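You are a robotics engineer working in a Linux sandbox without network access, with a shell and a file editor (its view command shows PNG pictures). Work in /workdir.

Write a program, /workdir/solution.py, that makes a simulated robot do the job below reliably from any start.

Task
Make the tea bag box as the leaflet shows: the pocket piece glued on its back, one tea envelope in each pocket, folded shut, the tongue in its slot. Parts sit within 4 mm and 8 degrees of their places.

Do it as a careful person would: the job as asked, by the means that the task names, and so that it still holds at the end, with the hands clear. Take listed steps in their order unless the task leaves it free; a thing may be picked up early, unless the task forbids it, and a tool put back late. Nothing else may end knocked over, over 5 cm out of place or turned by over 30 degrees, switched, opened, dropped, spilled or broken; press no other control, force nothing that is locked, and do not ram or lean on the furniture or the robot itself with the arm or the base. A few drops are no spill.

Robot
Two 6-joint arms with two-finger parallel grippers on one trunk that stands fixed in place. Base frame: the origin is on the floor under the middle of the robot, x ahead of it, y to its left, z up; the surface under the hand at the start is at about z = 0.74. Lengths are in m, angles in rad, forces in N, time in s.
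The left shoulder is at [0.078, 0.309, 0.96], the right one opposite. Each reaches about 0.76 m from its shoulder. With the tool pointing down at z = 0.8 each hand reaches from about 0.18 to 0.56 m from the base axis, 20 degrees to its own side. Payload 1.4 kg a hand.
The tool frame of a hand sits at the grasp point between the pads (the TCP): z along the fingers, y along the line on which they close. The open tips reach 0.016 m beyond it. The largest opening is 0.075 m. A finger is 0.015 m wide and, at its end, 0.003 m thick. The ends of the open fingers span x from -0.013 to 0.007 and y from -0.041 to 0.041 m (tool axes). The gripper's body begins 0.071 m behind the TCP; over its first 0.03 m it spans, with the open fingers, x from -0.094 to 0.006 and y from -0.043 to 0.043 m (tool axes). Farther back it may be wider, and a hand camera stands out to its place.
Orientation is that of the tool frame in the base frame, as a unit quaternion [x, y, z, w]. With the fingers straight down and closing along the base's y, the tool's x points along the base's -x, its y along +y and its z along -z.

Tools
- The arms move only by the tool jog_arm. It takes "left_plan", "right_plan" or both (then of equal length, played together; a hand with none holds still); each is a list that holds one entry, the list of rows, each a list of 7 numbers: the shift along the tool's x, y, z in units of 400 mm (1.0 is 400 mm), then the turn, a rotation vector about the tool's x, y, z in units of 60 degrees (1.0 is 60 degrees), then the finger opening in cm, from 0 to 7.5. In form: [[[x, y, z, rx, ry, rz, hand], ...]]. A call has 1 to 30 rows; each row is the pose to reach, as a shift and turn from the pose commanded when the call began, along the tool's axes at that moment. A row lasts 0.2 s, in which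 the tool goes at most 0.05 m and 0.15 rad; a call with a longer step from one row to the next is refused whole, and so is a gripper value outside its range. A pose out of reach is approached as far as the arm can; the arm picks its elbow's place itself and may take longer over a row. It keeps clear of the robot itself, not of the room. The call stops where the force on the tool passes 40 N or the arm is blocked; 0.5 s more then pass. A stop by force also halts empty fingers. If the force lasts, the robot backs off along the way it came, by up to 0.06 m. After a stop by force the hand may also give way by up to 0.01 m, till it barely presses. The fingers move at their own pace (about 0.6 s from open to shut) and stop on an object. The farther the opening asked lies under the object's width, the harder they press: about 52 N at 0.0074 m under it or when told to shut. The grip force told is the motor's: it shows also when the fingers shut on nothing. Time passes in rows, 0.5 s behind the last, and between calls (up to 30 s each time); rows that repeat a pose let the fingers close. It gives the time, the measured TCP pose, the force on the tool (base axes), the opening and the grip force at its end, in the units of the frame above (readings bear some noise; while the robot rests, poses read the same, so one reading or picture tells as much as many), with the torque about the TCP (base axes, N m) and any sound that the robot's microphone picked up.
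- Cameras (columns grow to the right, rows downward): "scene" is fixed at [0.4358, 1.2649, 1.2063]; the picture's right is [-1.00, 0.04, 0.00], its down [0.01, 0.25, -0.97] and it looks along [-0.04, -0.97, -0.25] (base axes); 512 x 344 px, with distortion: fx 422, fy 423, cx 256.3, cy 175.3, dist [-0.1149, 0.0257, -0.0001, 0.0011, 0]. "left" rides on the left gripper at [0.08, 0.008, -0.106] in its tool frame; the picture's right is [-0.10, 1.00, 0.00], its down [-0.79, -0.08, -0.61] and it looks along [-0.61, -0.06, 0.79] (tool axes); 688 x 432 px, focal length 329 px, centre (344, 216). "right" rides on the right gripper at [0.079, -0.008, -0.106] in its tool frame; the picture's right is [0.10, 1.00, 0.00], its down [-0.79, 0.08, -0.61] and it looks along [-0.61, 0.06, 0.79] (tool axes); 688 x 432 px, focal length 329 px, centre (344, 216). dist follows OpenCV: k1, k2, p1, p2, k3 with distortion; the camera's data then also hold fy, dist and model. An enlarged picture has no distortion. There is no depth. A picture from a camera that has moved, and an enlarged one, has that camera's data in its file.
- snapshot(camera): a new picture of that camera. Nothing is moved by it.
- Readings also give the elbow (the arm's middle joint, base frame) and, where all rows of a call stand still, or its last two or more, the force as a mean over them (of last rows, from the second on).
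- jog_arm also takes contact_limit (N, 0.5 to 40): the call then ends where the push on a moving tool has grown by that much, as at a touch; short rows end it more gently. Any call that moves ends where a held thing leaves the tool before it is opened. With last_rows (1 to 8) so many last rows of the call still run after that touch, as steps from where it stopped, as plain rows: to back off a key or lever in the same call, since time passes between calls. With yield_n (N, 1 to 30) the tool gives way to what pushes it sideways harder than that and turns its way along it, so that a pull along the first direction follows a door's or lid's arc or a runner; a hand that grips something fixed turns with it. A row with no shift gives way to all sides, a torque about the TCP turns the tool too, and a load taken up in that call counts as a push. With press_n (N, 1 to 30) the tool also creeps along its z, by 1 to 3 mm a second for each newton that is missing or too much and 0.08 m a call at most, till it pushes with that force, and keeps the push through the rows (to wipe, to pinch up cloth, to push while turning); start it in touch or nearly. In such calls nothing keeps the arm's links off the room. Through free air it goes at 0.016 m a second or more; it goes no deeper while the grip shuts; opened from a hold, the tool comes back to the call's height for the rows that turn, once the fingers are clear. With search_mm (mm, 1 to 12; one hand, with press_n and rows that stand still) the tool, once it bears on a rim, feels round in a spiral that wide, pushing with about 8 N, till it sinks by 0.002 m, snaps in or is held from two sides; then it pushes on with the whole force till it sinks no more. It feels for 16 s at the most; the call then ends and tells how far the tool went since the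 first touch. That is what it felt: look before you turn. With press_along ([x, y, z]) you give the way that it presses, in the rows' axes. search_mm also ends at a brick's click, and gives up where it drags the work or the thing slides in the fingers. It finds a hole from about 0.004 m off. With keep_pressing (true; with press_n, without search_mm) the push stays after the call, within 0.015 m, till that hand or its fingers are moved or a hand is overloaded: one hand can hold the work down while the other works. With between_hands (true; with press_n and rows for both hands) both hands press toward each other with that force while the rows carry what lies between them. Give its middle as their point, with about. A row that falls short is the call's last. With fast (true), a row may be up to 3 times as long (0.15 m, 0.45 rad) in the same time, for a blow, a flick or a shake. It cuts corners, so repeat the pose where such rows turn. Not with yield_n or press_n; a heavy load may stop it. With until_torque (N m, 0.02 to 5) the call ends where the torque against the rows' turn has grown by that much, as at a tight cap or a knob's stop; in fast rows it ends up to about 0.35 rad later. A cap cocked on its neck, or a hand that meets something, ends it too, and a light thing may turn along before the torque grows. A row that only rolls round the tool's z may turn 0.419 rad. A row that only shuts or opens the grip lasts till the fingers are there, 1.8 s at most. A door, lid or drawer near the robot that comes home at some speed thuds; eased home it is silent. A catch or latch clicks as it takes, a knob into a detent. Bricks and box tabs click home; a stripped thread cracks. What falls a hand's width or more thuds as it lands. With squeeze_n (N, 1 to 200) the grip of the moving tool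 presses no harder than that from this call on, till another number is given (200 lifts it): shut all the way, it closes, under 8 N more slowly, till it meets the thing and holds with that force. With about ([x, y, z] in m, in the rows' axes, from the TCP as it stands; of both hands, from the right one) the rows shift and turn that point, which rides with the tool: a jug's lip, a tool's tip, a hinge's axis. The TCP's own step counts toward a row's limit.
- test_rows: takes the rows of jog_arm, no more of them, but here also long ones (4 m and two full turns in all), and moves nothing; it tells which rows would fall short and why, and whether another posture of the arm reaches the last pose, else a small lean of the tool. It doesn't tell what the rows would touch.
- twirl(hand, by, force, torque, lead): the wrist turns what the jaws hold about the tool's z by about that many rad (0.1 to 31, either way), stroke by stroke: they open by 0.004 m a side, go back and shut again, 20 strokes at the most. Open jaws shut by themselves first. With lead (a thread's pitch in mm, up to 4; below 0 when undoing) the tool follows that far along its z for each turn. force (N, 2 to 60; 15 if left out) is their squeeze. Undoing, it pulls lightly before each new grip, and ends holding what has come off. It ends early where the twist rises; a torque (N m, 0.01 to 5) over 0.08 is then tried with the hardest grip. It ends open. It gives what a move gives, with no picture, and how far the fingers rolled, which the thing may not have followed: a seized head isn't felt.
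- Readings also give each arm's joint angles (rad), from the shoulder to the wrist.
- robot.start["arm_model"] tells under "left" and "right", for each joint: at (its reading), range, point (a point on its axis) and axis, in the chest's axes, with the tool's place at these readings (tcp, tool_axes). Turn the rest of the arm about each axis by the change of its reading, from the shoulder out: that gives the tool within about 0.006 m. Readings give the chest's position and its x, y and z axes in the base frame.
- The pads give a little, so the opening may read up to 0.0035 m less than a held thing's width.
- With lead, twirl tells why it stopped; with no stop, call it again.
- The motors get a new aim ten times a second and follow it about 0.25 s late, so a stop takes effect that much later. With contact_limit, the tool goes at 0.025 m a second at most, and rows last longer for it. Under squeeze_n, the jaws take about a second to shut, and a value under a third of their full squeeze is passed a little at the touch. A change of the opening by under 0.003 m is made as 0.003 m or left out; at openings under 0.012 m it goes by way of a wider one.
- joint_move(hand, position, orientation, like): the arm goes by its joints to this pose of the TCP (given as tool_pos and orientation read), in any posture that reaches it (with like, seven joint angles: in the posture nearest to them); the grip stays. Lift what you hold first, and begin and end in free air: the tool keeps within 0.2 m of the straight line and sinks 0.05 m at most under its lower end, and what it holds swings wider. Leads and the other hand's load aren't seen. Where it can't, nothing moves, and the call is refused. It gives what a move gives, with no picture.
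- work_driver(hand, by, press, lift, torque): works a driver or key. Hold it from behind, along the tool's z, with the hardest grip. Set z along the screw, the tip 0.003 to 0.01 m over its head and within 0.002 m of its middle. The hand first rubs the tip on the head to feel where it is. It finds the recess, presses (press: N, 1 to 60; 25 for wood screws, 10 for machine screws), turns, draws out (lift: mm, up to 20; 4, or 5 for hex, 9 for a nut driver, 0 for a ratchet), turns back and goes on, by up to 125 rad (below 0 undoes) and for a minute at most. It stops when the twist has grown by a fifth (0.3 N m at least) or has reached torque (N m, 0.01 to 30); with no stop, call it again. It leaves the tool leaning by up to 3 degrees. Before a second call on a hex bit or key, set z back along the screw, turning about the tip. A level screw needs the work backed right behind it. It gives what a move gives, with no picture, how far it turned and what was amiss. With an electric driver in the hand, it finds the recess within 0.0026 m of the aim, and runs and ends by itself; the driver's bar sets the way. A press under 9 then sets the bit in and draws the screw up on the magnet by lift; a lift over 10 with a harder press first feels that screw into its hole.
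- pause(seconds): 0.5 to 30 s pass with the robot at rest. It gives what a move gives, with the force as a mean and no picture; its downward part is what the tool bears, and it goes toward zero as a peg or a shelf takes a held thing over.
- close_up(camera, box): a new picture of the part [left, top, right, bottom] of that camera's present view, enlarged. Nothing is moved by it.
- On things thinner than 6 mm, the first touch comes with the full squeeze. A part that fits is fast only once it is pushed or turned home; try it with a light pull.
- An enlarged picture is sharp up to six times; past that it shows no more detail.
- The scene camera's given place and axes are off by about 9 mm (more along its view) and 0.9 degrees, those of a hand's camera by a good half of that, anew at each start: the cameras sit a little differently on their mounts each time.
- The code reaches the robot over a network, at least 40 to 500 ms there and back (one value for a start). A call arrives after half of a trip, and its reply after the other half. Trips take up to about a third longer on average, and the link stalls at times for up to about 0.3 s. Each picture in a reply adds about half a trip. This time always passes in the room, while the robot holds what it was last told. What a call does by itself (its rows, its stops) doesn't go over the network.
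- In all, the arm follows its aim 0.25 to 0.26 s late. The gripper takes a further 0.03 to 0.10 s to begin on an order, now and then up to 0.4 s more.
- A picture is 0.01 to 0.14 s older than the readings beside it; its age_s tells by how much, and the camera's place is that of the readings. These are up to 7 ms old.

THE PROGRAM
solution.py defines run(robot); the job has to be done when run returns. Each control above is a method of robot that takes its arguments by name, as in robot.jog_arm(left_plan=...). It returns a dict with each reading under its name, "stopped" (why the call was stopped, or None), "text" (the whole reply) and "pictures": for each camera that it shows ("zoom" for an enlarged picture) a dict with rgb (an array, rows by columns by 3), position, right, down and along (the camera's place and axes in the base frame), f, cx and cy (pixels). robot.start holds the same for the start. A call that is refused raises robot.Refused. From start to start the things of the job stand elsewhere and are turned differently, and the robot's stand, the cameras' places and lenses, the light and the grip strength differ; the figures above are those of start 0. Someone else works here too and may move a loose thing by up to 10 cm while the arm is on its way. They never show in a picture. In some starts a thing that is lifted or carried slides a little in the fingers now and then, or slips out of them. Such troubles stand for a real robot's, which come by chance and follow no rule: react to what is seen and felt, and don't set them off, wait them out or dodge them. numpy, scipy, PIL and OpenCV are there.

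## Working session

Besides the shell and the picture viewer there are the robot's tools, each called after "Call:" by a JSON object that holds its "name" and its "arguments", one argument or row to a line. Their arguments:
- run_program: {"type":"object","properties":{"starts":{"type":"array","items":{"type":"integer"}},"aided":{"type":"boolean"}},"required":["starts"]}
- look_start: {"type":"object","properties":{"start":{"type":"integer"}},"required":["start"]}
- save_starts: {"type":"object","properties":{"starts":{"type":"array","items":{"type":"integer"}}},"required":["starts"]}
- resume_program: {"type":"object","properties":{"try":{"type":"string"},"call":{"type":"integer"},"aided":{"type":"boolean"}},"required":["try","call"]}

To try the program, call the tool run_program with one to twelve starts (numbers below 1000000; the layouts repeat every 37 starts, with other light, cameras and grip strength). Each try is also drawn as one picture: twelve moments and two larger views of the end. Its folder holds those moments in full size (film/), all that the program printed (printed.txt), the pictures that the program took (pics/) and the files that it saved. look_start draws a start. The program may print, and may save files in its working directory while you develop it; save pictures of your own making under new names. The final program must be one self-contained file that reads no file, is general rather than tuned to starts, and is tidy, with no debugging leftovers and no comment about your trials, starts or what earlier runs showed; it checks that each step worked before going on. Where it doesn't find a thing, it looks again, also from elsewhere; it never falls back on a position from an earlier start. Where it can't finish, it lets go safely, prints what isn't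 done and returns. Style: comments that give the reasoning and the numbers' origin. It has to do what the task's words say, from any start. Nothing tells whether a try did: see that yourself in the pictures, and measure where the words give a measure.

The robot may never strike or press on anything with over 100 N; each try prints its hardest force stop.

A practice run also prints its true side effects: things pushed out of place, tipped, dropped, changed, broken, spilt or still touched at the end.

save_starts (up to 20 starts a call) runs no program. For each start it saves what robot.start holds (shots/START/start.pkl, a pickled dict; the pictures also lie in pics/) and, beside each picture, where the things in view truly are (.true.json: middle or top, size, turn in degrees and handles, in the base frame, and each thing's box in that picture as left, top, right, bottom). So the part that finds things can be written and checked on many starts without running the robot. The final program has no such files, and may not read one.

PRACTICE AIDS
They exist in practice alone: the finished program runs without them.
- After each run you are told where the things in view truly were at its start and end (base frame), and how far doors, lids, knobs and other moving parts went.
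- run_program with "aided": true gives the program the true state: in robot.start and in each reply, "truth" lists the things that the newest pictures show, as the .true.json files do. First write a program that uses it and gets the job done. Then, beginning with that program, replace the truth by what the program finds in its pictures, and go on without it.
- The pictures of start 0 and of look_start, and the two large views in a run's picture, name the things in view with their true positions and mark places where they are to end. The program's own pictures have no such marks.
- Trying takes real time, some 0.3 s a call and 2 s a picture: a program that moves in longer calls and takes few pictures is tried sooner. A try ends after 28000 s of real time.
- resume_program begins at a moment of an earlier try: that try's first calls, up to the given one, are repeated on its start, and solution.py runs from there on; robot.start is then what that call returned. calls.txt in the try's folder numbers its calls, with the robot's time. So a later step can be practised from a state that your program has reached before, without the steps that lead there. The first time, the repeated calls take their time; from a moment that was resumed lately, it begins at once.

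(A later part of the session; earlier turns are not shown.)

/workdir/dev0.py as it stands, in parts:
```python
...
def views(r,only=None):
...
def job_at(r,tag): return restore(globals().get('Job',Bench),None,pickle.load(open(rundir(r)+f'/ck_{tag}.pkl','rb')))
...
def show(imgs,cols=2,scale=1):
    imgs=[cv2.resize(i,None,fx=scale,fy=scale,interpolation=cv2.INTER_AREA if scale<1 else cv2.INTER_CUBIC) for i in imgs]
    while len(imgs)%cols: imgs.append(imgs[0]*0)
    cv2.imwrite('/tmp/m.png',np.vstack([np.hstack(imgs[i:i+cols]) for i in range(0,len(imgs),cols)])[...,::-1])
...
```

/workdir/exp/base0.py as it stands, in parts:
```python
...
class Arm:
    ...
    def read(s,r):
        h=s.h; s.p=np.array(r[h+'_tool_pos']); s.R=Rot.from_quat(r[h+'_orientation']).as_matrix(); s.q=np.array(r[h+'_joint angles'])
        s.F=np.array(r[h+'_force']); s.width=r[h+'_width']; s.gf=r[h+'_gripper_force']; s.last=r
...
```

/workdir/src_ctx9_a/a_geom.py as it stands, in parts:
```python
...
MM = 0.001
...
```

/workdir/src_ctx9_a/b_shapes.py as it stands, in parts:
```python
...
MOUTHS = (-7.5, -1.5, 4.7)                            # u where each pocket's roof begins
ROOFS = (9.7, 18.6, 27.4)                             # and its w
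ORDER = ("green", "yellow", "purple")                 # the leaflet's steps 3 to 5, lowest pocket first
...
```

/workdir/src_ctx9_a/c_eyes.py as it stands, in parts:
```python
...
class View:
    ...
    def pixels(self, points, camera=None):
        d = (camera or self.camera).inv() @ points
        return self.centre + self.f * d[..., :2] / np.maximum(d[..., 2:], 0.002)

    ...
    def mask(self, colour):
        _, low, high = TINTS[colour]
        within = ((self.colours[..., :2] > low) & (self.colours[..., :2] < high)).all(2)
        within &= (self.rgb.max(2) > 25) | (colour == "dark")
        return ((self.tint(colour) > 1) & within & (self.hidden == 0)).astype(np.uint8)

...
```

```bash
cd /workdir && ./o 068_start2 260 | awk -F'[# ]' '$2>=407 && $2<=680' | cut -c1-260; ls runs/068_start2 runs/068_start2/pics | head -20
```

```text
#407 t499 PIECE OFFSET 0.83 cam [-89.86 4.14 208.15] u 1.075 yaw -0.4297 [8.82 8.7 ]
#407 t499   places 1.5
#407 t499   box [('left', 1), ('left', 3), ('left', 7)] ([335.2  23.2 741.5] mm, [ 0.   0.  71.2] deg)
#422 t522   shut on box 0.0676 7.7 [-0.2 0.5 1.8]
#427 t535   held box 0.9419 ([-12.5  -0.5  34.1] mm, [-178.7    0.7   -3.8] deg) [ 0.07 -0.54 12.35] [ 1.11 -2.31 -0.52]
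#429 t538   tipped box=[326.  23. 766.]/161.0/32 envelope=[ 465. -203.  782.]/-82.0/90 envelope=[ 287. -227.  782.]/-82.0/90 envelope=[ 376. -215.  782.]/-82.0/90 bottom=-0.6 top=31.6 flap=1.4 tongue=-0.0 front=-0.0 [-2.2 3.7 0.5]
#440 t554   creases 0.9713 ([333.7  25.9 743.3] mm, [ 0.   0.7 71.3] deg) [-1.26 1.57 11.89 1.81 -0.04] box=[326.  30. 741.]/162.0/0 bottom=0.3 front=-0.0 top=14.1 flap=1.4 tongue=-0.0
#460 t578   shut on green 0.0556 5.4 [ 0.2 0. -0.5]
#461 t580   lay ([425.  -24.8 742.5] mm, [  0.    0.  117.3] deg) 25
#465 t587   held green 0.9934 ([13.4  0.2 25.3] mm, [-163.7    0.5  -73.9] deg) [ 0.75 0.16 -0.11] [ 0.23 0.98 -0.03]
#493 t621   table at 737.202 [-1.4 -1.3 5.3]
#496 t625   shut on green 0.0554 8.5 [ 0.1 -0.4 3. ]
#499 t628   held green 0.9362 ([-17.8  -0.2  30.2] mm, [   0.4 -144.     0.7] deg) [ 1.17 -0.18 -0.24] [-0.25 -0.15 0.63]
#508 t637   hover 0.0362 0.5271 [ 0.31 -0.41 1.6 ]
#514 t643   hover 0.0 0.648 [-0.25 -0.56 -0.33]
#514 t643 box=[326.  30. 741.]/162.0/0 envelope=[312. -11. 757.]/161.0/9 envelope=[ 287. -227.  782.]/-82.0/90 envelope=[ 376. -215.  782.]/-82.0/90
#527 t656   depth 16.6572 box=[326.  31. 741.]/162.0/0 envelope=[319.   9. 750.]/161.0/5 envelope=[ 287. -227.  782.]/-82.0/90 envelope=[ 376. -215.  782.]/-82.0/90
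#527 t656   roof green 1.0 0.0
#532 t662   roof green 0.8 0.0
#532 t662 box=[326.  31. 741.]/162.0/0 envelope=[319.   9. 746.]/161.0/2 envelope=[ 287. -227.  782.]/-82.0/90 envelope=[ 376. -215.  782.]/-82.0/90
#532 t662 DONE put the green envelope in box=[326.  31. 741.]/162.0/0 piece=[327.  32. 759.]/162.0/0 envelope=[319.   9. 746.]/161.0/2 envelope=[ 287. -227.  782.]/-82.0/90 envelope=[ 376. -215.  782.]/-82.0/90 glue=[472. 260. 814.]/-106.0/0
#532 t662 == checkpoint s5
#552 t684   shut on yellow 0.0556 8.2 [-0.7 -0.1 -0.3]
#553 t685   lay ([429.3  -0.8 742.5] mm, [  0.    0.  120.4] deg) 50
#557 t692   held yellow 0.9554 ([-0.   0.3 28.9] mm, [137.1  -0.2 116.6] deg) [-0.38 0.33 -1.06] [ 0.03 -0.63 0.1 ]
#586 t726   table at 736.7481 [ 4.8 -0.2 6.2]
#589 t730   shut on yellow 0.0556 5.4 [-1.6 -2. 2. ]
#592 t733   held yellow 0.913 ([-17.6   0.2  29.1] mm, [  -0.3 -143.     0.5] deg) [0.89 0.17 0.01] [-0.19 0.78 0.19]
#601 t743   hover 0.0269 0.6349 [ 0.56 0.28 -0.51]
#606 t747   hover 0.0 0.3302 [-0.25 -0.19 0.56]
#606 t747 box=[326.  31. 741.]/162.0/0 envelope=[319.   9. 746.]/161.0/2 envelope=[315.  -3. 766.]/161.0/8 envelope=[ 376. -215.  782.]/-82.0/90
#618 t759   depth 10.4771 box=[326.  31. 741.]/162.0/0 envelope=[319.   9. 746.]/161.0/2 envelope=[321.  12. 757.]/161.0/3 envelope=[ 376. -215.  782.]/-82.0/90
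#618 t759   roof yellow 0.3 0.0
#622 t764 TROUBLE put the yellow envelope in the yellow envelope has not gone into its pocket box=[325.  29. 745.]/162.0/1 piece=[326.  30. 763.]/162.0/1 envelope=[318.   7. 751.]/161.0/3 envelope=[314.   0. 765.]/162.0/7 envelope=[ 376. -215.  782.]/-82.0/90 
#642 t789   lay ([446.9 -57.6 742.5] mm, [  0.    0.  111.2] deg) 5
#675 t823 TROUBLE put the yellow envelope in the yellow has been moved box=[429. -19. 741.]/-159.0/0 piece=[429. -18. 759.]/-159.0/0 envelope=[437. -39. 745.]/-160.0/1 envelope=[439. -49. 752.]/-159.0/4 envelope=[ 376. -215.  782.]/-82.0/90 top=9.9 flap=1.3 to
runs/068_start2:
calls.txt
ck_s1.pkl
ck_s2.pkl
ck_s3.pkl
ck_s4.pkl
ck_s5.pkl
film
film.png
log.pkl
out.txt
pics
printed.txt
solution.py

runs/068_start2/pics:
000_left.json
000_left.png
000_right.json
000_right.png
```

```bash
cd /workdir && cat dev0.py mont.py; ls runs/068_start2/pics | tail -30; grep -n snapshot runs/068_start2/calls.txt | tail -20
```

```text
# offline helpers
import pickle,json,glob,sys,os
OFFLINE=1
for f in sorted(glob.glob('/workdir/src/[a-y]_*.py')): exec(compile(open(f).read(),f,'exec'),globals())
_cwd=os.getcwd(); os.chdir('/tmp'); exec(open('/workdir/devkit.py').read()); os.chdir(_cwd)
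def note(*a): print(*[(' '.join(str(x).split()) if isinstance(x,np.ndarray) else round(float(x),4) if isinstance(x,(float,np.floating)) else x) for x in a])
class Fake:
    def __init__(s,st): s.start=st
def truth(s):
    T={}
    for f in glob.glob(f'/workdir/shots/{s}/pics/*.true.json'):
        d=json.load(open(f)); d=d['things'] if isinstance(d,dict) else d
        for t in d: T[t['name']+str(np.round(t['centre'][0],2)) if 'envelope' in t['name'] else t['name']]=t
    return T
def pic(f):
    c=json.load(open(f[:-4]+'.json')); c['rgb']=cv2.imread(f)[...,::-1].copy(); return c
def rundir(r): return glob.glob(f'/workdir/runs/{r}*')[0]
def views(r,only=None):
    "call number -> View, with the arm as it was then"
    d=rundir(r); lg=pickle.load(open(d+'/log.pkl','rb')); out={}
    files=sorted((f for f in glob.glob(d+'/pics/*.png') if f.endswith(('left.png','right.png','zoom.png')) and '/000_' not in f),key=lambda f:int(os.path.basename(f).split('_')[0]))
    poss=np.array([json.load(open(f[:-4]+'.json'))['position'] for f in files]); k=0; last=None
    for v in lg['views']:
        d=np.linalg.norm(poss-v['pos'],axis=1); d[:k]+=1e-6; k=int(np.argmin(d)); f=files[k]; k+=1
        def make(v=v,f=f,whole=None):
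            a=Arm.__new__(Arm); a.chain=Chain(lg['model'],v['hand']); vars(a).update(dec(v["arm"])); w=View(a,pic(f),whole); w.truth=v['truth']; w.file=f; return w
        if not v.get('zoom'): last=make
        if only and v['n'] not in only: continue
        out[v['n']]=make(whole=last() if v.get('zoom') else None)
    return out
def job_at(r,tag): return restore(globals().get('Job',Bench),None,pickle.load(open(rundir(r)+f'/ck_{tag}.pkl','rb')))
def draw(view,shape,points,img=None,col=(0,255,255)):
    img=view.rgb.copy() if img is None else img
    for p in view.outline(shape,points,view.camera)[2]: cv2.circle(img,tuple(np.round(p).astype(int)),0,col,-1)
    return img
def show(imgs,cols=2,scale=1):
    imgs=[cv2.resize(i,None,fx=scale,fy=scale,interpolation=cv2.INTER_AREA if scale<1 else cv2.INTER_CUBIC) for i in imgs]
    while len(imgs)%cols: imgs.append(imgs[0]*0)
    cv2.imwrite('/tmp/m.png',np.vstack([np.hstack(imgs[i:i+cols]) for i in range(0,len(imgs),cols)])[...,::-1])
def fake(s):
    "a job whose things are where they truly are at start s"
    st=pickle.load(open(f'/workdir/shots/{s}/start.pkl','rb')); T=truth(s); job=Job(Fake(st))
    def P(t,z,R=np.eye(3),d=0): return Pose((*t['centre'][:2],z),about(Z,t['yaw']+d)@R)
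    job.put('box',P(T['tea bag box'],.7415,d=-90))
    g=T['glue board']; G=P(g,.74,d=90); r=T['sachet board']; K=P(r,.74,d=90)
    job.put('piece',G@Pose(vec(-57.6+18,0,52.5),about(Z,180)@UPRIGHT)); job.put('bottle',Pose(G@vec(85,0,20)))
    for n,u in(('green',90),('purple',0),('yellow',-90)): job.put(n,K@Pose(vec(u,0,42),about(Z,180)@UPRIGHT))
    job.note_boards(); return job
import sys,glob
from PIL import Image, ImageDraw
# usage: mont.py cols width rot files...  -> /tmp/m.png ; rot applies to hand-camera pictures (688 wide)
cols,w,rot=int(sys.argv[1]),int(sys.argv[2]),int(sys.argv[3])
ims=[(f,Image.open(f).convert('RGB')) for f in sys.argv[4:]]
ims=[(f,(i.rotate(rot,expand=True) if i.width!=512 and 'film' not in f else i).resize((w,int(i.height*w/i.width)),Image.LANCZOS)) for f,i in ims]
h=max(i.height for f,i in ims)
M=Image.new('RGB',(w*cols,h*((len(ims)+cols-1)//cols)))
for k,(f,i) in enumerate(ims):
    ImageDraw.Draw(i).text((3,3),f.split('/')[-1][:-4],fill=(255,255,0))
    M.paste(i,((k%cols)*w,(k//cols)*h))
M.save('/tmp/m.png')
726_right.json
726_right.png
737_left.json
737_left.png
740_right.json
740_right.png
744_left.json
744_left.png
748_right.json
748_right.png
753_right.json
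753_right.png
763_right.json
763_right.png
769_right.json
769_right.png
780_right.json
780_right.png
786_right.json
786_right.png
789_right.json
789_right.png
793_right.json
793_right.png
802_left.json
802_left.png
810_left.json
810_left.png
814_right.json
814_right.png
646:646 795.3 s snapshot
651:651 802.2 s snapshot
655:655 806.0 s snapshot
664:664 813.7 s snapshot
668:668 817.3 s snapshot
675:675 823.2 s snapshot
685:685 839.1 s snapshot
688:688 842.7 s snapshot
692:692 847.1 s snapshot
696:696 851.4 s snapshot
701:701 862.0 s snapshot
710:710 869.8 s snapshot
716:716 874.6 s snapshot
727:727 887.6 s snapshot
733:733 894.4 s snapshot
736:736 897.4 s snapshot
740:740 902.6 s snapshot
748:748 914.9 s snapshot
756:756 924.2 s snapshot
760:760 928.9 s snapshot
```

```bash
cd /workdir && ./o 068_start4 260 | awk -F'[# ]' '$2>=440 && $2<=545' | cut -c1-260
```

```text
#444 t527   depth 16.2861 box=[355. 118. 741.]/167.0/0 envelope=[350.  92. 749.]/166.0/5 envelope=[ 339. -121.  782.]/-88.0/90 envelope=[ 429. -118.  782.]/-88.0/90
#444 t527   roof green 1.0 0.0
#448 t531   roof green 0.9 0.0
#448 t531 box=[355. 118. 741.]/167.0/0 envelope=[350.  92. 746.]/166.0/2 envelope=[ 339. -121.  782.]/-88.0/90 envelope=[ 429. -118.  782.]/-88.0/90
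#448 t531 DONE put the green envelope in box=[355. 118. 741.]/167.0/0 piece=[356. 119. 759.]/166.0/0 envelope=[350.  92. 746.]/166.0/2 envelope=[ 339. -121.  782.]/-88.0/90 envelope=[ 429. -118.  782.]/-88.0/90 glue=[498. 361. 814.]/-97.0/0
#448 t531 == checkpoint s5
#475 t558   shut on yellow 0.0557 6.9 [0. 0.4 0.9]
#476 t559   lay ([ 428.  -245.8  742.5] mm, [ 0.   0.  76.8] deg) 25
#479 t567   held yellow 0.9843 ([ 7.2  0.3 28.3] mm, [155.1   0.1  91.3] deg) [0.08 0.33 0.54] [-0.1 -0.86 -0.09]
#503 t595   table at 738.1442 [-2.4 -1.1 7. ]
#506 t600   shut on yellow 0.0554 6.9 [ 0.2 -2.1 4.1]
#509 t602   held yellow 0.9416 ([-20.4   0.2  31.9] mm, [  -0.4 -144.1    0.4] deg) [-1.17 0.15 1.27] [-0.2 0.18 0.27]
#517 t611   hover 0.0269 1.5183 [-1.45 0.41 0.11]
#521 t614   hover 0.0269 1.2116 [ 0.56 -1.07 -0.58]
#525 t618   hover 0.0 0.2525 [ 0.01 -0.23 0.21]
#525 t618 box=[355. 118. 741.]/167.0/0 envelope=[350.  92. 746.]/166.0/2 envelope=[345.  79. 767.]/167.0/9 envelope=[ 429. -118.  782.]/-88.0/90
#537 t628   depth 10.0031 box=[355. 119. 741.]/168.0/0 envelope=[351.  93. 746.]/167.0/2 envelope=[349.  94. 758.]/167.0/4 envelope=[ 429. -118.  782.]/-88.0/90
#537 t628   roof yellow 0.4 0.0
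#541 t632 TROUBLE put the yellow envelope in the yellow envelope has not gone into its pocket box=[354. 118. 741.]/167.0/0 piece=[354. 119. 759.]/167.0/0 envelope=[349.  93. 746.]/167.0/2 envelope=[343.  82. 765.]/168.0/8 envelope=[ 429. -118.  782.]/-88.0/90 
```

```bash
cd /workdir && cat > t40.py <<'E'
exec(open('dev0.py').read())
ims=[]
for r,ns in (('068_start2',(527,618)),('068_start4',(444,537))):
    V=views(r,set(range(min(ns)-2,max(ns)+1)))
    for n in ns:
        v=V[max(k for k in V if k<=n)]
        ims.append(v.rgb[60:330,180:520].copy())
show(ims,2,2)
E
python3 t40.py
```

```text
(no output)
```

View /tmp/m.png

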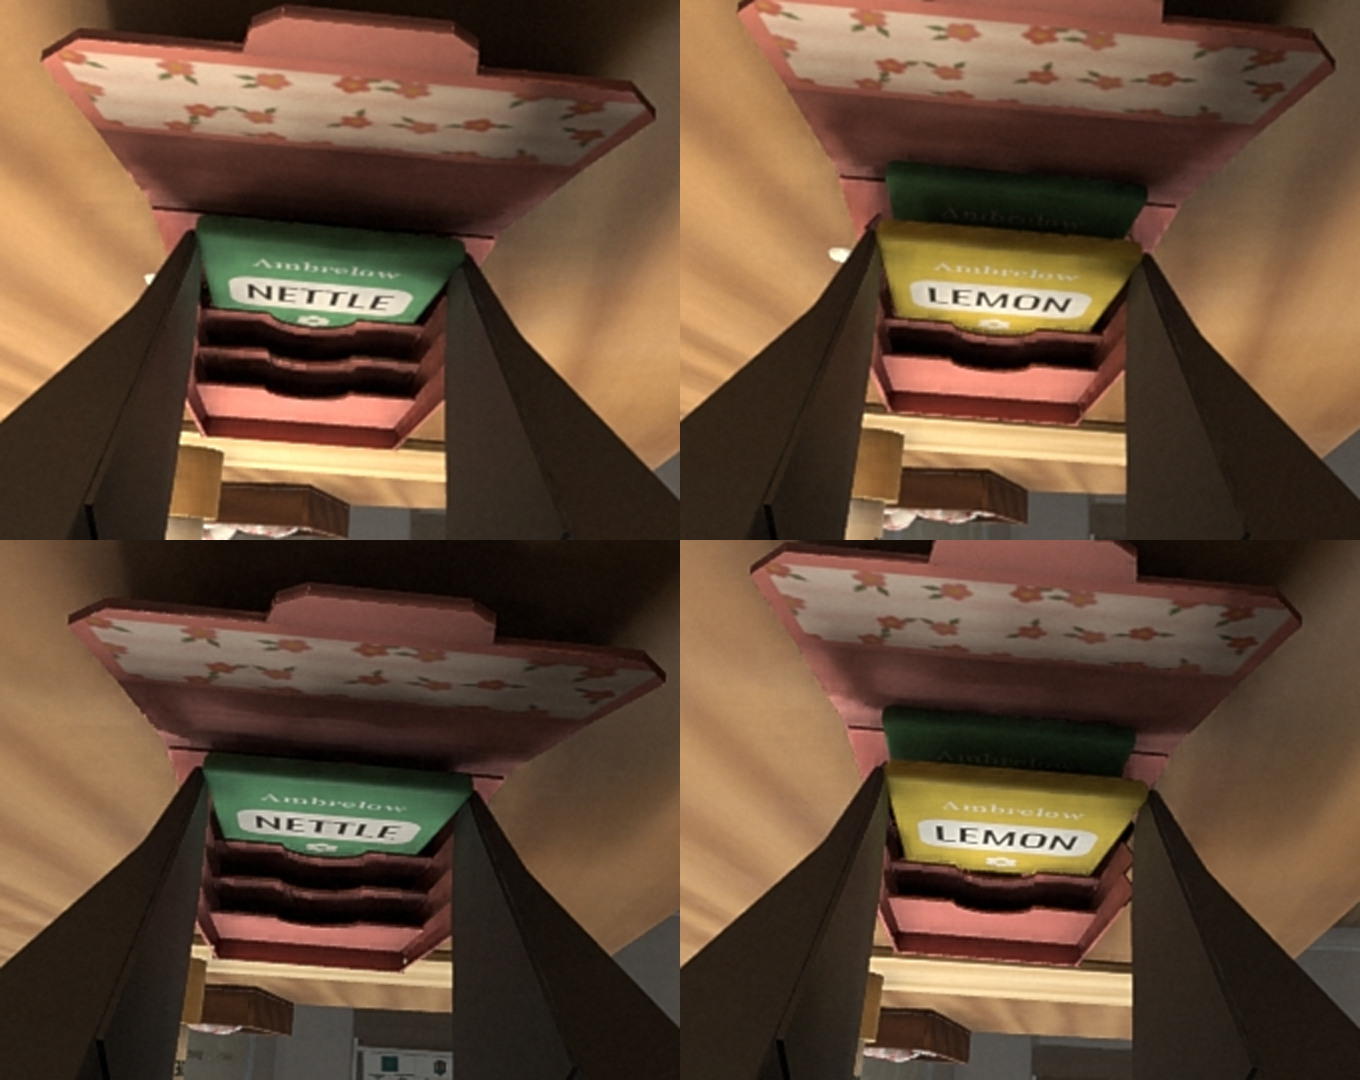

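```bash
cd /workdir && cat > t40.py <<'E'
exec(open('dev0.py').read())
ims=[]
for r,ns in (('068_start2',(527,618)),('068_start4',(444,537))):
    V=views(r,set(range(min(ns)-2,max(ns)+1))); job=job_at(r,'s5')
    for n,name in zip(ns,ORDER):
        v=V[max(k for k in V if k<=n)]
        box=job.where['box']
        im=v.rgb.copy(); m=v.mask(name)>0; im[m]=im[m]//2+np.uint8((0,0,127))
        pocket=ORDER.index(name)
        im=cv2.resize(im,None,fx=3,fy=3)
        for u in(-5,3.5):
            for p in v.pixels(box@(np.array([(MOUTHS[pocket] + u, side * vv, ROOFS[pocket]) for vv in range(20, 25) for side in (-1, 1)]) * MM)):
                cv2.circle(im,tuple(np.round((p+.5)*3).astype(int)),1,(0,255,255),-1)
        ims.append(im[3*150:3*300,3*250:3*440].copy())
        print(v.wood, v.colours[200:225:4,290].round(2).tolist())
show(ims,2,1)
E
python3 t40.py
```

```text
[ 0.28 -0.38 -4.96] [[-0.7699999809265137, 0.05999999865889549, -0.019999999552965164], [-0.7400000095367432, 0.05000000074505806, 0.009999999776482582], [-0.6200000047683716, 0.03999999910593033, 0.12999999523162842], [-0.5400000214576721, 0.07999999821186066, 0.1599999964237213], [0.11999999731779099, 0.27000001072883606, 0.3499999940395355], [0.3199999928474426, 0.20000000298023224, 1.5700000524520874], [0.25999999046325684, 0.1899999976158142, 2.140000104904175]]
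[ 0.28 -0.39 -4.92] [[-0.18000000715255737, -0.6000000238418579, -0.20999999344348907], [-0.17000000178813934, -0.5799999833106995, -0.18000000715255737], [-0.14000000059604645, -0.5099999904632568, -0.07999999821186066], [-0.12999999523162842, -0.49000000953674316, -0.0], [-0.09000000357627869, -0.3199999928474426, 0.11999999731779099], [0.15000000596046448, 0.20000000298023224, 0.5], [0.46000000834465027, 0.1599999964237213, 1.940000057220459]]
[ 0.26 -0.33 -4.63] [[-0.5699999928474426, 0.03999999910593033, 0.029999999329447746], [-0.49000000953674316, -0.019999999552965164, 0.8100000023841858], [-0.05000000074505806, -0.10000000149011612, 1.659999966621399], [0.18000000715255737, 0.27000001072883606, 1.0], [0.27000001072883606, 0.27000001072883606, 1.5099999904632568], [0.27000001072883606, 0.2199999988079071, 2.190000057220459], [0.2199999988079071, 0.3100000023841858, 2.2300000190734863]]
[ 0.26 -0.33 -4.75] [[-0.17000000178813934, -0.6000000238418579, -0.47999998927116394], [-0.10999999940395355, -0.4000000059604645, -0.1599999964237213], [-0.07999999821186066, -0.4099999964237213, 0.4000000059604645], [-0.019999999552965164, -0.44999998807907104, 1.2699999809265137], [0.1899999976158142, -0.03999999910593033, 2.2100000381469727], [0.30000001192092896, 0.11999999731779099, 1.0700000524520874], [0.1599999964237213, 0.27000001072883606, 0.699999988079071]]
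```

View /tmp/m.png

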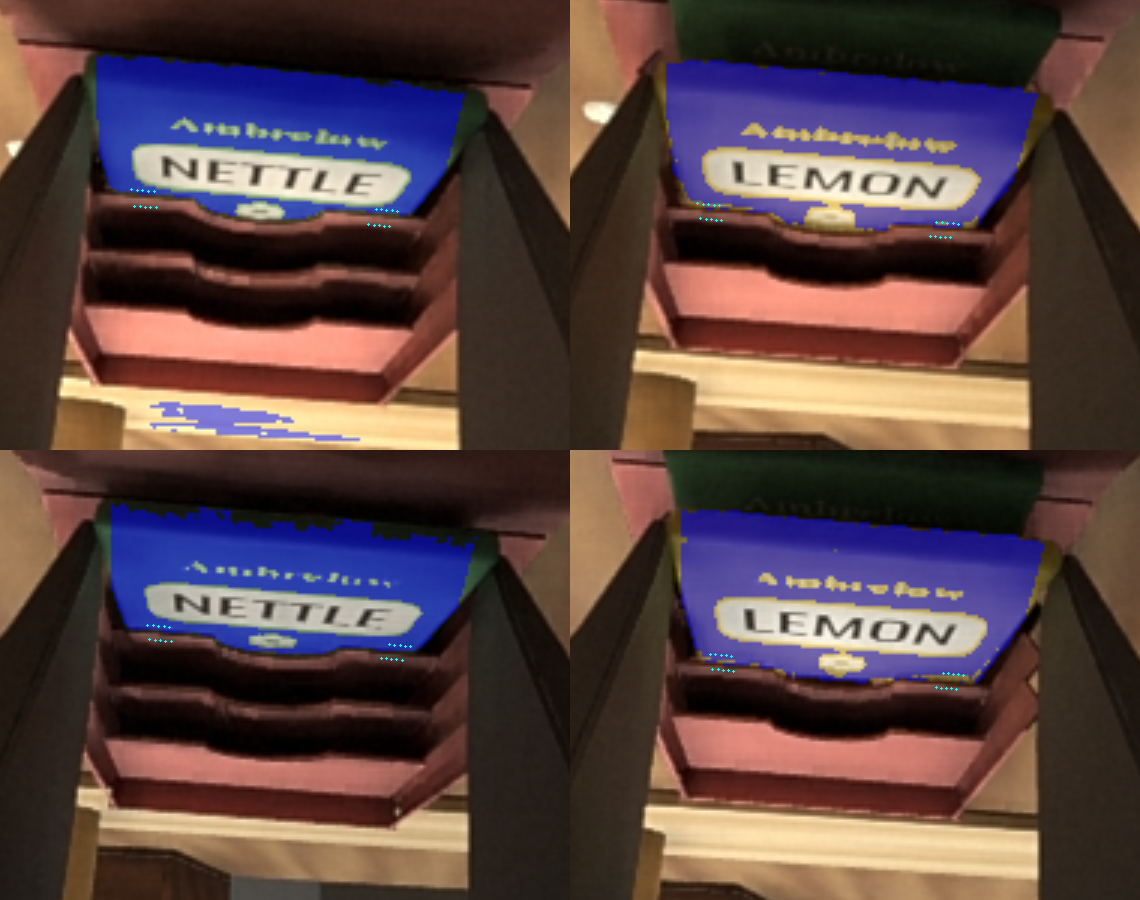

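```bash
cd /workdir && awk -F'[# ]' '$2>=541 && $2<=720' runs/068_start4/out.txt | cut -c1-230 | head -70
```

```text
#541 t632 TROUBLE put the yellow envelope in the yellow envelope has not gone into its pocket box=[354. 118. 741.]/167.0/0 piece=[354. 119. 759.]/167.0/0 envelope=[349.  93. 746.]/167.0/2 envelope=[343.  82. 765.]/168.0/8 envelope
#549 t641   spot left box 0.8985 ([346.  119.9 743.3] mm, [-0.4  0.8 76.9] deg)
#549 t641   ease lay the yellow down 1.2548
#549 t641   lay ([446.3  19.  742.5] mm, [ 0.   0.  98.9] deg) 5
#552 t645   unmoved -1 0.888
#557 t651   sight yellow 0.9898 ([446.2  15.3 742.1] mm, [-0.1  0.1 98.3] deg) [-0.14 -3.73 -0.37]
#557 t651   ease take the yellow 1.0542
#560 t653   sight yellow 0.9895 ([445.5  15.9 742.1] mm, [-0.2  0.1 98.3] deg) [-0.7 0.66 0.02]
#570 t661   sight yellow 1.0 ([444.6  16.5 742. ] mm, [-0.1  0.2 98.2] deg) [-0.83 0.58 -0.14]
#584 t673   table at 737.3153 [-3.6 -3.2 4.7]
#587 t677   shut on yellow 0.0557 4.5 [ 0. -1.6 3.4]
#590 t679   held yellow 0.9468 ([-21.6   0.1  32.4] mm, [  -0.1 -143.8   -0.2] deg) [-1.62 0.07 2.04] [-0.07 0.02 -0.06]
#599 t688   unmoved 0 0.479
#599 t688   held yellow 0.9787 ([-22.1   0.2  33.5] mm, [  -0.4 -143.7   -0.4] deg) [-0.55 0.14 1.12] [ 0.05 0.15 -0.19]
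#599 t688   sight box 0.8457 ([344.6 118.1 741.5] mm, [ 0.2 -0.  77.4] deg) [-1.41 -1.81 -1.84]
#599 t688   hover 0.0269 3.3618 [-1.58 -2.96 14.6 ]
#607 t693   unmoved 0 0.8917
#607 t693   sight box 0.8571 ([346.5 117.4 742.1] mm, [ 0.2 -0.2 77.2] deg) [ 1.89 -0.64 0.66]
#607 t693   hover 0.0269 8.3604 [-5.2 -6.55 9.46]
#615 t699   unmoved 0 0.9425
#615 t699   sight box 0.801 ([346.6 117.  742.2] mm, [ 0.2 -0.1 77.2] deg) [ 0.06 -0.46 0.05]
#615 t699   hover 0.0269 6.1111 [-2.6 -5.53 11.68]
#623 t705   unmoved 0 0.8916
#623 t705   sight box 0.848 ([346.9 117.2 742.4] mm, [ 0.2 -0.1 77.2] deg) [0.29 0.28 0.22]
#623 t705   hover 0.0269 8.5523 [-3.97 -7.57 9.67]
#632 t712   unmoved 0 0.894
#632 t712   sight box 0.8439 ([346.7 117.1 742.2] mm, [ 0.2 -0.2 77.2] deg) [-0.2 -0.19 -0.2 ]
#632 t712   hover 0.0269 8.0357 [-3.35 -7.31 10.76]
#640 t718   unmoved 0 0.9696
#640 t718   sight box 0.8333 ([346.1 117.3 741.6] mm, [ 0.2 -0.1 77.2] deg) [-0.56 0.27 -0.62]
#640 t718   hover 0.0269 6.1912 [-1.9 -5.89 12.96]
#640 t718 TROUBLE put the yellow envelope in the yellow cannot be brought to its place box=[354. 118. 741.]/167.0/0 piece=[354. 119. 759.]/167.0/0 envelope=[349.  93. 746.]/167.0/2 envelope=[342.  73. 807.]/167.0/10 envelope=[ 429
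#648 t728   spot left box 0.0 None
#652 t732   spot left box 0.9191 ([348.2 119.3 742.7] mm, [ 0.6  0.5 77.4] deg)
#652 t732   ease lay the yellow down 1.2632
#652 t732   lay ([446.3  19.2 742.5] mm, [ 0.   0.  98.9] deg) 5
#656 t737   unmoved 0 0.4922
#656 t737   held yellow 0.9175 ([-20.4   0.4  31. ] mm, [  -0.3 -143.4   -0.3] deg) [ 1.71 0.19 -2.55] [-0.07 0.24 0.06]
#662 t745   sight yellow 1.0 ([456.1  14.7 741.8] mm, [-0.3  0.3 99.1] deg) [ 9.84 -4.44 -0.72]
#662 t745   ease take the yellow 1.0602
#665 t747   sight yellow 1.0 ([455.4  15.5 741.5] mm, [-0.3  0.3 99.1] deg) [-0.74 0.82 -0.28]
#675 t755   sight yellow 0.9907 ([454.8  15.5 741.5] mm, [-0.1  0.2 99.2] deg) [-0.58 -0.01 -0.04]
#684 t762   sight yellow 1.0 ([454.5  16.3 741.7] mm, [-0.1  0.2 99.3] deg) [-0.31 0.76 0.21]
#692 t768   sight yellow 1.0 ([454.5  15.8 740.8] mm, [-0.1  0.2 99.2] deg) [-0.04 -0.45 -0.83]
#700 t774   sight yellow 1.0 ([454.7  15.4 741.1] mm, [-0.1  0.2 99.2] deg) [ 0.22 -0.4 0.24]
#718 t788 TROUBLE put the yellow envelope in the fingers have not met the table box=[354. 118. 741.]/167.0/0 piece=[354. 119. 759.]/167.0/0 envelope=[349.  93. 746.]/167.0/2 envelope=[462.  16. 742.]/-171.0/0 envelope=[ 429. -118.
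```

```bash
cd /workdir && cat src/e_room.py src/f_survey.py
```

```text
# ------------------------------------------------------------------------------------------------
# The room. The robot does not keep clear of it by itself, so each thing is kept as a block.
# ------------------------------------------------------------------------------------------------
def block(pose, points):
    """The block round some points of a frame: (pose of its middle, half sizes)."""
    low, high = np.min(points, 0), np.max(points, 0)
    return pose @ Pose((low + high) / 2), (high - low) / 2


def first_good(options, ease, what):
    """The first option with an ease of 1, or else the best."""
    best = (0.15, None)
    for option in options:
        best = max(best, (ease(option), option), key=lambda entry: entry[0])
        if best[0] >= 1:
            break
    note("  ease", what, best[0])  # DEV
    if best[1] is None:
        raise Trouble(f"no room to {what}")
    return best[1]


class Room:
    def __init__(self, arms):
        self.arms = arms
        # The plate that the arms stand on, as the cameras show it.
        self.blocks = {"plate": block(Pose(), [(-0.3, -0.45, 0.7), (0.16, 0.45, 0.87)])}

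    def gap(self, balls, without=(), beside=None):
        """The least distance from these balls to the table, the blocks and another set of balls."""
        gaps = [] if "table" in without else [balls[:, 2] - TABLE - balls[:, 3]]
        for name, (pose, half) in self.blocks.items():
            if name not in without:
                out = np.abs(pose.inv() @ balls[:, :3]) - half
                gaps.append(np.linalg.norm(np.maximum(out, 0), axis=1) + np.minimum(out.max(1), 0) - balls[:, 3])
        if beside is not None:
            apart = np.linalg.norm(balls[:, None, :3] - beside[:, :3], axis=2) - beside[:, 3]
            gaps.append(apart.min(1) - balls[:, 3])
        return np.min(gaps)

    def other(self, arm):
        return self.arms["left" if arm.hand == "right" else "right"]

    def ease(self, arm, poses, near=(), opening=None, beside=None):
        """How comfortably the arm takes all these poses: 1 stands for 0.1 rad left in every joint
        and 15 mm round the hand, and below 0 a pose is out of reach or touches something. The
        fingers and their load may come close to the things named in near."""
        least = np.inf
        for pose in poses:
            least = min(least, arm.room(pose) / 0.1)
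            if least <= 0:
                return least
        for pose in poses:
            body, fingers = arm.balls(arm.joints_for(pose), opening)
            least = min(least, self.gap(body, (), beside) / 0.015, self.gap(fingers, near, beside) / 0.015)
            if least <= 0:
                break
        return least

    def travel(self, arm, pose, step=0.035):
        """Take the arm by its joints to a pose; it rises at either end as far as it must to keep clear."""
        other = self.other(arm)
        beside, ends = other.bulk(), (arm.joints_for(arm.goal), arm.joints_for(pose))
        opening = max(arm.width, arm.opening / 100)

        def gap(q):
            return self.gap(np.concatenate(arm.balls(q, opening)), beside=beside)

        def raised(q, height):
            """Straight up, and as far back toward the arm's base as its reach asks for."""
            at = arm.tool(q)
            for back in (0, 0.03, 0.06, 0.1, 0.15, 0.2):
                above = at.shifted(Z * height + unit((arm.chain.base - at.p) * (1, 1, 0)) * back)
                if arm.room(above) > 0.02:
                    return [arm.joints_for(above)]
            return [np.clip(q - np.array([0, 3, 0, 0, 0, 0]) * height, *arm.chain.limits.T)]

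        wanted, best = min(0.02, gap(ends[0]) - 0.002, gap(ends[1]) - 0.002), (-np.inf, None)
        heights = (0, 0.03, 0.07, 0.12, 0.18)
        for up, down in sorted(((a, b) for a in heights for b in heights), key=sum):
            way = [ends[0], *(raised(ends[0], up) if up else []), *(raised(ends[1], down) if down else []), ends[1]]
            path = [a + (b - a) * s for a, b in zip(way, way[1:])
                    for s in np.linspace(0, 1, int(np.abs(b - a).max() / 0.06) + 3)]
            # Away from the ends a full 20 mm is asked for, since things may not be quite where they seem.
            tips = np.array([arm.chain.forward(q).p for q in path])
            away = np.minimum(*(np.linalg.norm(tips - tips[k], axis=1) for k in (0, -1)))
            spare = min(gap(q) - min(0.02, wanted + max(0, d - 0.02) / 4) for q, d in zip(path, away))
            best = max(best, (spare, way), key=lambda entry: entry[0])
            if spare >= 0:
                break
        if best[0] < -0.012:
            raise Trouble(f"no clear way for the {arm.hand} hand")
        arm.trim = np.zeros(6)
        if not arm.through(best[1][1:], step):
            raise Trouble(f"the {arm.hand} hand was stopped on its way")
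        arm.goal = pose


# ------------------------------------------------------------------------------------------------
# Finding the things, and calibrating the arms on the flat blank.
# ------------------------------------------------------------------------------------------------
UPRIGHT = about(Y, 90)          # x down, and z (the inside, or the label) level
BOARD_TOP = TABLE + 0.008
# How each thing can stand or lie: its shape and its pose, apart from its place and heading.
STANCES = {
    "box": [(BLANK, Pose(Z * (TABLE + CARD * MM)))],
    "piece": [(PIECE, Pose(Z * (BOARD_TOP + 0.0445), UPRIGHT)), (PIECE, Pose(Z * TABLE))],
    "bottle": [(HOLSTERED, Pose(Z * (BOARD_TOP + 0.012)))],
    "hole": [(HOLE, Pose(Z * (BOARD_TOP + 0.012)))],
    **{colour: [(RACKED, Pose(Z * (BOARD_TOP + 0.034), UPRIGHT)), (ENVELOPE, Pose(Z * (TABLE + 0.0025)))]
       for colour in ORDER}}
COLOURS = {"box": "card", "piece": "card", "bottle": "pale", "hole": "dark", **{colour: colour for colour in ORDER}}


BLANK_ENDS = [np.array([(u, v, 0) for v in range(-30, 31, 10)]) * MM for u in (-116, FRONT_END)]
BLANK_MARKS = np.array([(u, v, 0) for u in (-116, 25, FRONT_END) for v in (-40, 40)]) * MM


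def facing(point, R, distance):
    """The pose with these axes at which the hand's camera has the point at some distance, in the
    upper middle of its picture (22 degrees off the fingers' line), where the fingers hide nothing."""
    return Pose(point - R @ (vec(80, 0, -106) + distance * np.array([-0.375, 0, 0.927])), R)


class Bench:
    """The two arms, the room, and where each thing was last seen."""

    def __init__(self, robot):
        self.robot = robot
        self.arms = {hand: Arm(robot, hand) for hand in ("left", "right")}
        self.left, self.right = self.arms["left"], self.arms["right"]
        self.room = Room(self.arms)
        self.where = {}
        self.angles = FLAT.copy()       # the creases' angles, degrees
        self.glued = False

    def stance(self, name, pose):
        """The shape that a thing shows in a pose, and the pose set exactly upright or flat."""
        shape, stance = max(STANCES[name], key=lambda entry: entry[1].R[2] @ pose.R[2])
        return shape, Pose((*pose.p[:2], stance.p[2]), about(Z, heading(pose.R[:, 1]) - 90) @ stance.R)

    def model(self, name, pose):
        """The shape that a thing shows in a pose, and its points."""
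        if name == "box":
            shape = BOX if self.glued else BLANK
            return shape, shape.folded(self.angles)
        shape = self.stance(name, pose)[0]
        return shape, shape.points

    def put(self, name, pose):
        """Note where a thing is; None if it is in a hand or has become part of the box."""
        if name in ORDER and pose is not None and pose.R[0, 2] > 0.5:
            pose = pose @ Pose(R=about(X, 180))         # in the rack, the labels face the robot
        self.where[name] = pose
        self.room.blocks.pop(name, None)
        if pose is not None:
            self.room.blocks[name] = block(pose, self.model(name, pose)[1])

    def look(self, arm):
        view, other = arm.look(), self.room.other(arm)
        corners = np.array([(x, y, z) for x in (-1, 1) for y in (-1, 1) for z in (-1, 1)]) * 0.85
        for ball in other.bulk():
            view.hide(ball[:3] + corners * ball[3])
        return view

    def enlarge(self, view, points, camera=None):
        """A close-up of some points of a view, at most six times enlarged."""
        size, pixels = np.array(view.hidden.shape[::-1]), view.pixels(points, camera)
        half = size / 2 * np.clip(np.max((np.ptp(pixels, axis=0) + 16) / size), 1 / 6, 1)
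        middle = np.clip((pixels.min(0) + pixels.max(0)) / 2, half, size - half)
        reply = self.robot.close_up(camera=view.arm.hand, box=[int(n) for n in np.r_[middle - half, middle + half]])
        return View(view.arm, reply["pictures"]["zoom"], view)

    def park(self, arm):
        """Up and to the arm's own side, with the fingers down."""
        self.room.travel(arm, Pose((0.27, np.sign(arm.chain.base[1]) * 0.33, 0.98), pointing(0, 10)))

    def plausible(self, name, p):
        """Whether a thing can be at p. At first the glue board is on the blank's left and the rack on
        its right; later nothing is behind the leaflet's foot, whose drawings would pass for parts."""
        if "far side" in self.room.blocks:
            return 0.15 < p[0] < self.room.blocks["far side"][0].p[0] - self.room.blocks["far side"][1][0] - 0.04 and abs(p[1]) < 0.6
        if name == "box" or "box" not in self.where:
            return name == "box" and 0.2 < p[0] < 0.65 and abs(p[1]) < 0.28
        dx, dy = (p - self.where["box"].p)[:2]
        if name == "bottle":
            return "piece" in self.where and 0.06 < np.linalg.norm((p - self.where["piece"].p)[:2]) < 0.25 and -0.1 < dx < 0.2 and 0.14 < dy < 0.42
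        return abs(dx) < 0.2 and 0.13 < (dy if name == "piece" else -dy) < 0.42

    def spot(self, view, name, stances=None):
        """(score, pose) of the best match for a thing anywhere in a picture; the score is 0 if none."""
        colour, best = COLOURS[name], (0.0, None)
        mask = view.mask(colour)
        if name == "box" or name in ORDER:             # white labels and the flap's white lining
            mask |= view.mask("white") & cv2.dilate(mask, np.ones((15, 15), np.uint8))
        for _, stance in stances or STANCES[name]:
            shape, points = self.model(name, stance)
            turns = [0] if name in ("bottle", "hole") else range(0, 180 if name in ORDER else 360, 10)
            tried = []
            for overlap, pose in search(view, shape, points, mask, [stance], turns, lambda p: self.plausible(name, p)):
                if overlap < 0.4 or len(tried) == 4:
                    break
                if any(np.linalg.norm(pose.minus(p) * (20, 20, 20, 1, 1, 1)) < 0.6 for p in tried):
                    continue
                tried.append(pose)
                pose, share = locate([view], shape, colour, pose, ROUGHLY_ON_TABLE, points=points)
                if name != "box" or self.right_way_round(view, pose):
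                    score = share * min(1, overlap / 0.7) * min(1, 0.2 + view.shown(pose @ points))
                    best = max(best, (score, pose), key=lambda entry: entry[0])
        return best

    def right_way_round(self, view, pose):
        """The blank's two ends look much alike in outline, but the flap's inside is mostly white."""
        lining = np.array([(u, v, 0) for u in range(-110, -90, 2) for v in range(-30, 31, 2)]) * MM
        lining = pose @ panel_frames(self.angles)[FLAP + 1] @ lining
        white = sample(view.mask("white"), view.pixels(lining), 0).mean()
        return white > 0.2 * max(view.shown(lining), 0.4) or (self.glued and view.shown(lining) < 0.4)

    def survey_poses(self, arm):
        """Views of the whole table from high up, the likeliest first."""
        side = np.sign(arm.chain.base[1])
        return [Pose((x, side * y, z), pointing(side * yaw, pitch)) for x, y, z, yaw, pitch in (
            (0.28, 0.17, 0.98, 0, 0), (0.34, 0.27, 1.0, 0, 10), (0.25, 0.26, 1.0, -40, -5),
            (0.36, 0.15, 1.0, 35, 5), (0.4, 0.2, 1.02, -20, 20))]

    def find(self, names, arms, untouched=False):
        """Look over the table until each of the named things has been seen well."""
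        best = {name: (0.0, None) for name in names}
        for k in range(5):
            for arm in arms:
                if all(score > 0.7 for score, _ in best.values()):
                    break
                try:
                    self.room.travel(arm, self.survey_poses(arm)[k])
                except Trouble:
                    continue
                view = self.look(arm)
                for name in names:
                    if best[name][0] > 0.85:
                        continue
                    best[name] = max(best[name], self.spot(view, name, STANCES[name][:1] if untouched else None), key=lambda entry: entry[0])
                    note("  spot", arm.hand, name, *best[name])  # DEV
                    if best[name][0] > 0.45:
                        self.put(name, best[name][1])
        for name, (score, _) in best.items():
            if score <= 0.45:
                raise Trouble(f"the {name} is not to be seen")

    def sight(self, view, name):
        """Bring a thing's pose up to date from a picture; returns how far it was from where it was thought."""
        before = self.where[name]
        shape, points = self.model(name, before)
        pose, share = locate([view], shape, COLOURS[name], self.stance(name, before)[1], points=points)
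        if np.linalg.norm(pose.p - before.p) < 0.008 and share > 0.5:
            # It has not been moved, so what this picture leaves open is to stay as it was.
            pose, share = max((pose, share - 0.1), locate([view], shape, COLOURS[name], self.stance(name, before)[1], UNMOVED, points=points),
                              key=lambda entry: entry[1])
        elif share < 0.7:
            score, found = self.spot(view, name)
            if score > max(share, 0.5):
                shape, points = self.model(name, found)
                pose, share = locate([view], shape, COLOURS[name], self.stance(name, found)[1], points=points)
        note("  sight", name, share, pose, pose.minus(before)[:3] / MM)  # DEV
        if share < 0.5:
            raise Trouble(f"the {name} is not where it was")
        self.put(name, pose)
        return np.linalg.norm(self.where[name] @ points - before @ points, axis=1).mean()

    def close_look(self, arm, name):
        """A picture of a thing from close by."""
        points = self.where[name] @ self.model(name, self.where[name])[1]
        middle, beside = (points.min(0) + points.max(0)) / 2, self.room.other(arm).bulk()
        ahead = heading(middle - arm.chain.base)
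        poses = [facing(middle, pointing(ahead + yaw, pitch), distance)
                 for distance in (0.24, 0.28) for yaw in (0, -30, 30, -60, 60) for pitch in (10, 25, 40)]
        self.room.travel(arm, first_good(poses, lambda p: self.room.ease(arm, [p], beside=beside) / 1.5, f"look at the {name}"))
        return self.look(arm)

    def survey(self):
        """Raise the hands, find the blank, calibrate on it, and then find everything else."""
        for arm in self.arms.values():
            arm.opening = 7.5
            arm.go(arm.pose.shifted(Z * np.clip(0.95 - arm.pose.p[2], 0.001, 0.15)))
        self.find(["box"], [self.left, self.right])
        # Until they have been seen, the things on the boards are given all the space they can be in.
        x, y, _ = self.where["box"].p
        self.room.blocks.update({"left side": block(Pose(), [(0.2, y + 0.11, 0.7), (1.0, 0.8, 0.87)]),
                                 "right side": block(Pose(), [(0.2, y - 0.11, 0.7), (1.0, -0.8, 0.82)]),
                                 "middle": block(Pose(), [(0.2, -0.8, 0.7), (1.0, 0.8, 0.76)]),
                                 "leaflet": block(Pose((x + 0.17, y, TABLE), about(Y, 25)), [(0, -0.4, 0), (0.3, 0.4, 0.3)])})
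        self.calibrate()
        self.find(["piece"], [self.left], True)
        # The bottle is pale and hard to pick out from afar: it is looked at where it should be, behind the piece.
        self.put("bottle", Pose((*(self.where["piece"] @ vec(0, 0, -124.6))[:2], BOARD_TOP + 0.012)))
        self.sight(self.close_look(self.left, "bottle"), "bottle")
        self.find(ORDER, [self.right], True)
        del self.room.blocks["right side"], self.room.blocks["middle"]
        self.note_boards()

    def note_boards(self):
        """The boards (300 x 120 mm) lie under their things. The leaflet's stand (420 mm wide, leaning
        back) and the tea things are behind and beside them; all of that space is left alone."""
        where, blocks = self.where, self.room.blocks
        bottle, far, near = where["bottle"].p, where["green"].p, where["yellow"].p
        glue = Pose((*bottle[:2], TABLE), about(Z, heading(bottle - where["piece"] @ vec(0, 0, 18))))
        rack = Pose((*(far + near)[:2] / 2, TABLE), about(Z, heading(far - near)))
        blocks["holder"] = block(glue, [vec(-22, -22, 0), vec(22, 22, 50)])
        glue = glue @ Pose(vec(-85, 0, 0))
        blocks["glue board"], blocks["rack"] = block(glue, BOARD.points), block(rack, BOARD.points)
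        for u in (-90, 0, 90):
            blocks[f"bars {u}"] = block(rack, [vec(u - 10, -36, 0), vec(u + 10, 36, 26)])
        x, y = (glue.p + rack.p)[:2] / 2
        blocks["leaflet"] = block(Pose((x + 0.17, y - 0.07, TABLE), about(Y, 25)), [(0, -0.25, 0), (0.3, 0.25, 0.3)])
        blocks["far side"] = block(Pose(), [(x + 0.23, -0.7, 0.7), (1.0, 0.8, 0.9)])
        blocks["left side"] = block(Pose(), [(0.2, glue.p[1] + 0.13, 0.7), (1.0, 0.8, 0.80)])

    def views_of_blank(self, arm, count):
        """[(view, the pixels of the blank's marks)], in postures that differ as much as they can. Both ends of
        the blank have to show, and the first view leaves the widest margin round it."""
        other, view, found, taken = self.room.other(arm), self.look(arm), [], []
        for k in range(count + 4):
            if k < 2:
                blank, margin = self.where["box"], 18 if k else 45
                corners = blank @ (np.array([(u, v, 0) for u in (-124 - margin, 173 + margin)
                                             for v in (-40 - margin, 0, 40 + margin)]) * MM)
                poses = [facing(blank @ vec(u, v, 0), pointing(yaw, pitch, roll), distance) for u, v, yaw, pitch, roll, distance
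                         in np.random.default_rng(0).uniform((-50, -40, -150, -45, -50, 0.19), (100, 40, 150, 50, 50, 0.35), (2500, 6))]
                # From behind x = 0.18 the plate under the arms would be in the way.
                poses = [p for p in poses if (p @ arm.mount()).p[0] > 0.18 and arm.room(p) > 0.15]
                shown = np.array([view.shown(corners, p @ arm.mount()) for p in poses])
                poses = [(s, p) for s, p in zip(shown, poses)
                         if s > 0.6 and self.room.ease(arm, [p], beside=other.bulk()) > 1.5]
                if not poses:
                    raise Trouble(f"the {arm.hand} hand has no room to look at the blank")
                shown, joints = np.array([s for s, _ in poses]), np.array([arm.joints_for(p) for _, p in poses])
            if taken:
                apart = np.linalg.norm((joints[:, None] - taken) * (2, 1.5, 1.5, 1, 1, 0.5), axis=2).min(1)
                choice = np.argmax(apart * shown ** 3)
            else:
                choice = np.argmax(shown - 0.2 * np.array([p.R[2, 2] for _, p in poses]))
            taken.append(joints[choice])
            self.room.travel(arm, poses[choice][1])
            view = self.look(arm)
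            score, pose = self.spot(view, "box")
            if score > 0.5:
                pose, share = locate([view], BLANK, "card", pose, (0.02, 0.02, 0.02, 0.05, 0.05, 0.1))
                if k == 0:
                    self.put("box", self.stance("box", pose)[1])
                if share > 0.8 and min(view.shown(pose @ end) for end in BLANK_ENDS) > 0.4:
                    found.append((view, view.pixels(pose @ BLANK_MARKS)))
            note("  view", arm.hand, len(poses), shown[choice], score, pose, len(found))  # DEV
            if len(found) == count:
                break
        if len(found) < count - 3:
            raise Trouble("the blank is not where it was seen")
        return found

    def fit_errors(self, seen):
        """Fit both arms' errors and the blank's place to the blank's corners in many pictures, and to
        the fingertips, which show how the cameras sit on the hands."""
        blank, n = self.where["box"], len(ERROR_SPREAD)
        part = {self.left: slice(0, n), self.right: slice(n, 2 * n)}
        tips = [(views[0], fingertips(views)) for views in ([view for view, _ in seen if view.arm is arm] for arm in part)]
        spread = np.r_[ERROR_SPREAD, ERROR_SPREAD, 0.03, 0.03, 0.1]

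        def blank_at(x):
            return Pose((*(blank.p[:2] + x[-3:-1]), TABLE + CARD * MM), about(Z, blank.yaw + np.degrees(x[-1])))

        def misses(x):
            """In units of their scatter: 1 px for the corners, since the joints have play."""
            result = [view.pixels(blank_at(x) @ BLANK_MARKS, view.arm.camera(view.q, x[part[view.arm]])) - pixels
                      for view, pixels in seen]
            for view, pixels in tips:
                a, b = view.pixels([apex(-1, view.opening), apex(1, view.opening)], view.arm.mount(x[part[view.arm]])) - pixels
                result.append(np.r_[(a + b) / 0.3, (a - b) / 0.5])
            return result

        x = np.zeros(len(spread))
        for loss in ("linear", "soft_l1"):
            x = spread * least_squares(lambda s: np.concatenate([m.ravel() for m in misses(s * spread)] + [s]),
                                       x / spread, loss=loss, f_scale=2, max_nfev=6).x
        scatter = [np.sqrt(np.mean(m ** 2)) for m in misses(x)[:len(seen)]]
        note("calibrated", blank_at(x), np.percentile(scatter, (50, 80, 100)), *misses(x)[len(seen):])  # DEV
        if np.percentile(scatter, 85) > 3:
            raise Trouble("the pictures of the blank do not agree")
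        for arm in part:
            arm.error = x[part[arm]]
            arm.goal = arm.tool(arm.command - arm.trim)
            note("  ", arm.hand, np.degrees(arm.error[:6]), arm.error[6:11] / MM, arm.error[11:14] / MM, np.degrees(arm.error[14:17]), arm.error[17:] / MM)  # DEV
        self.put("box", blank_at(x))

    def calibrate(self):
        seen = []
        for arm in (self.right, self.left):
            self.park(self.room.other(arm))
            seen += self.views_of_blank(arm, 12)
        self.fit_errors(seen)
```

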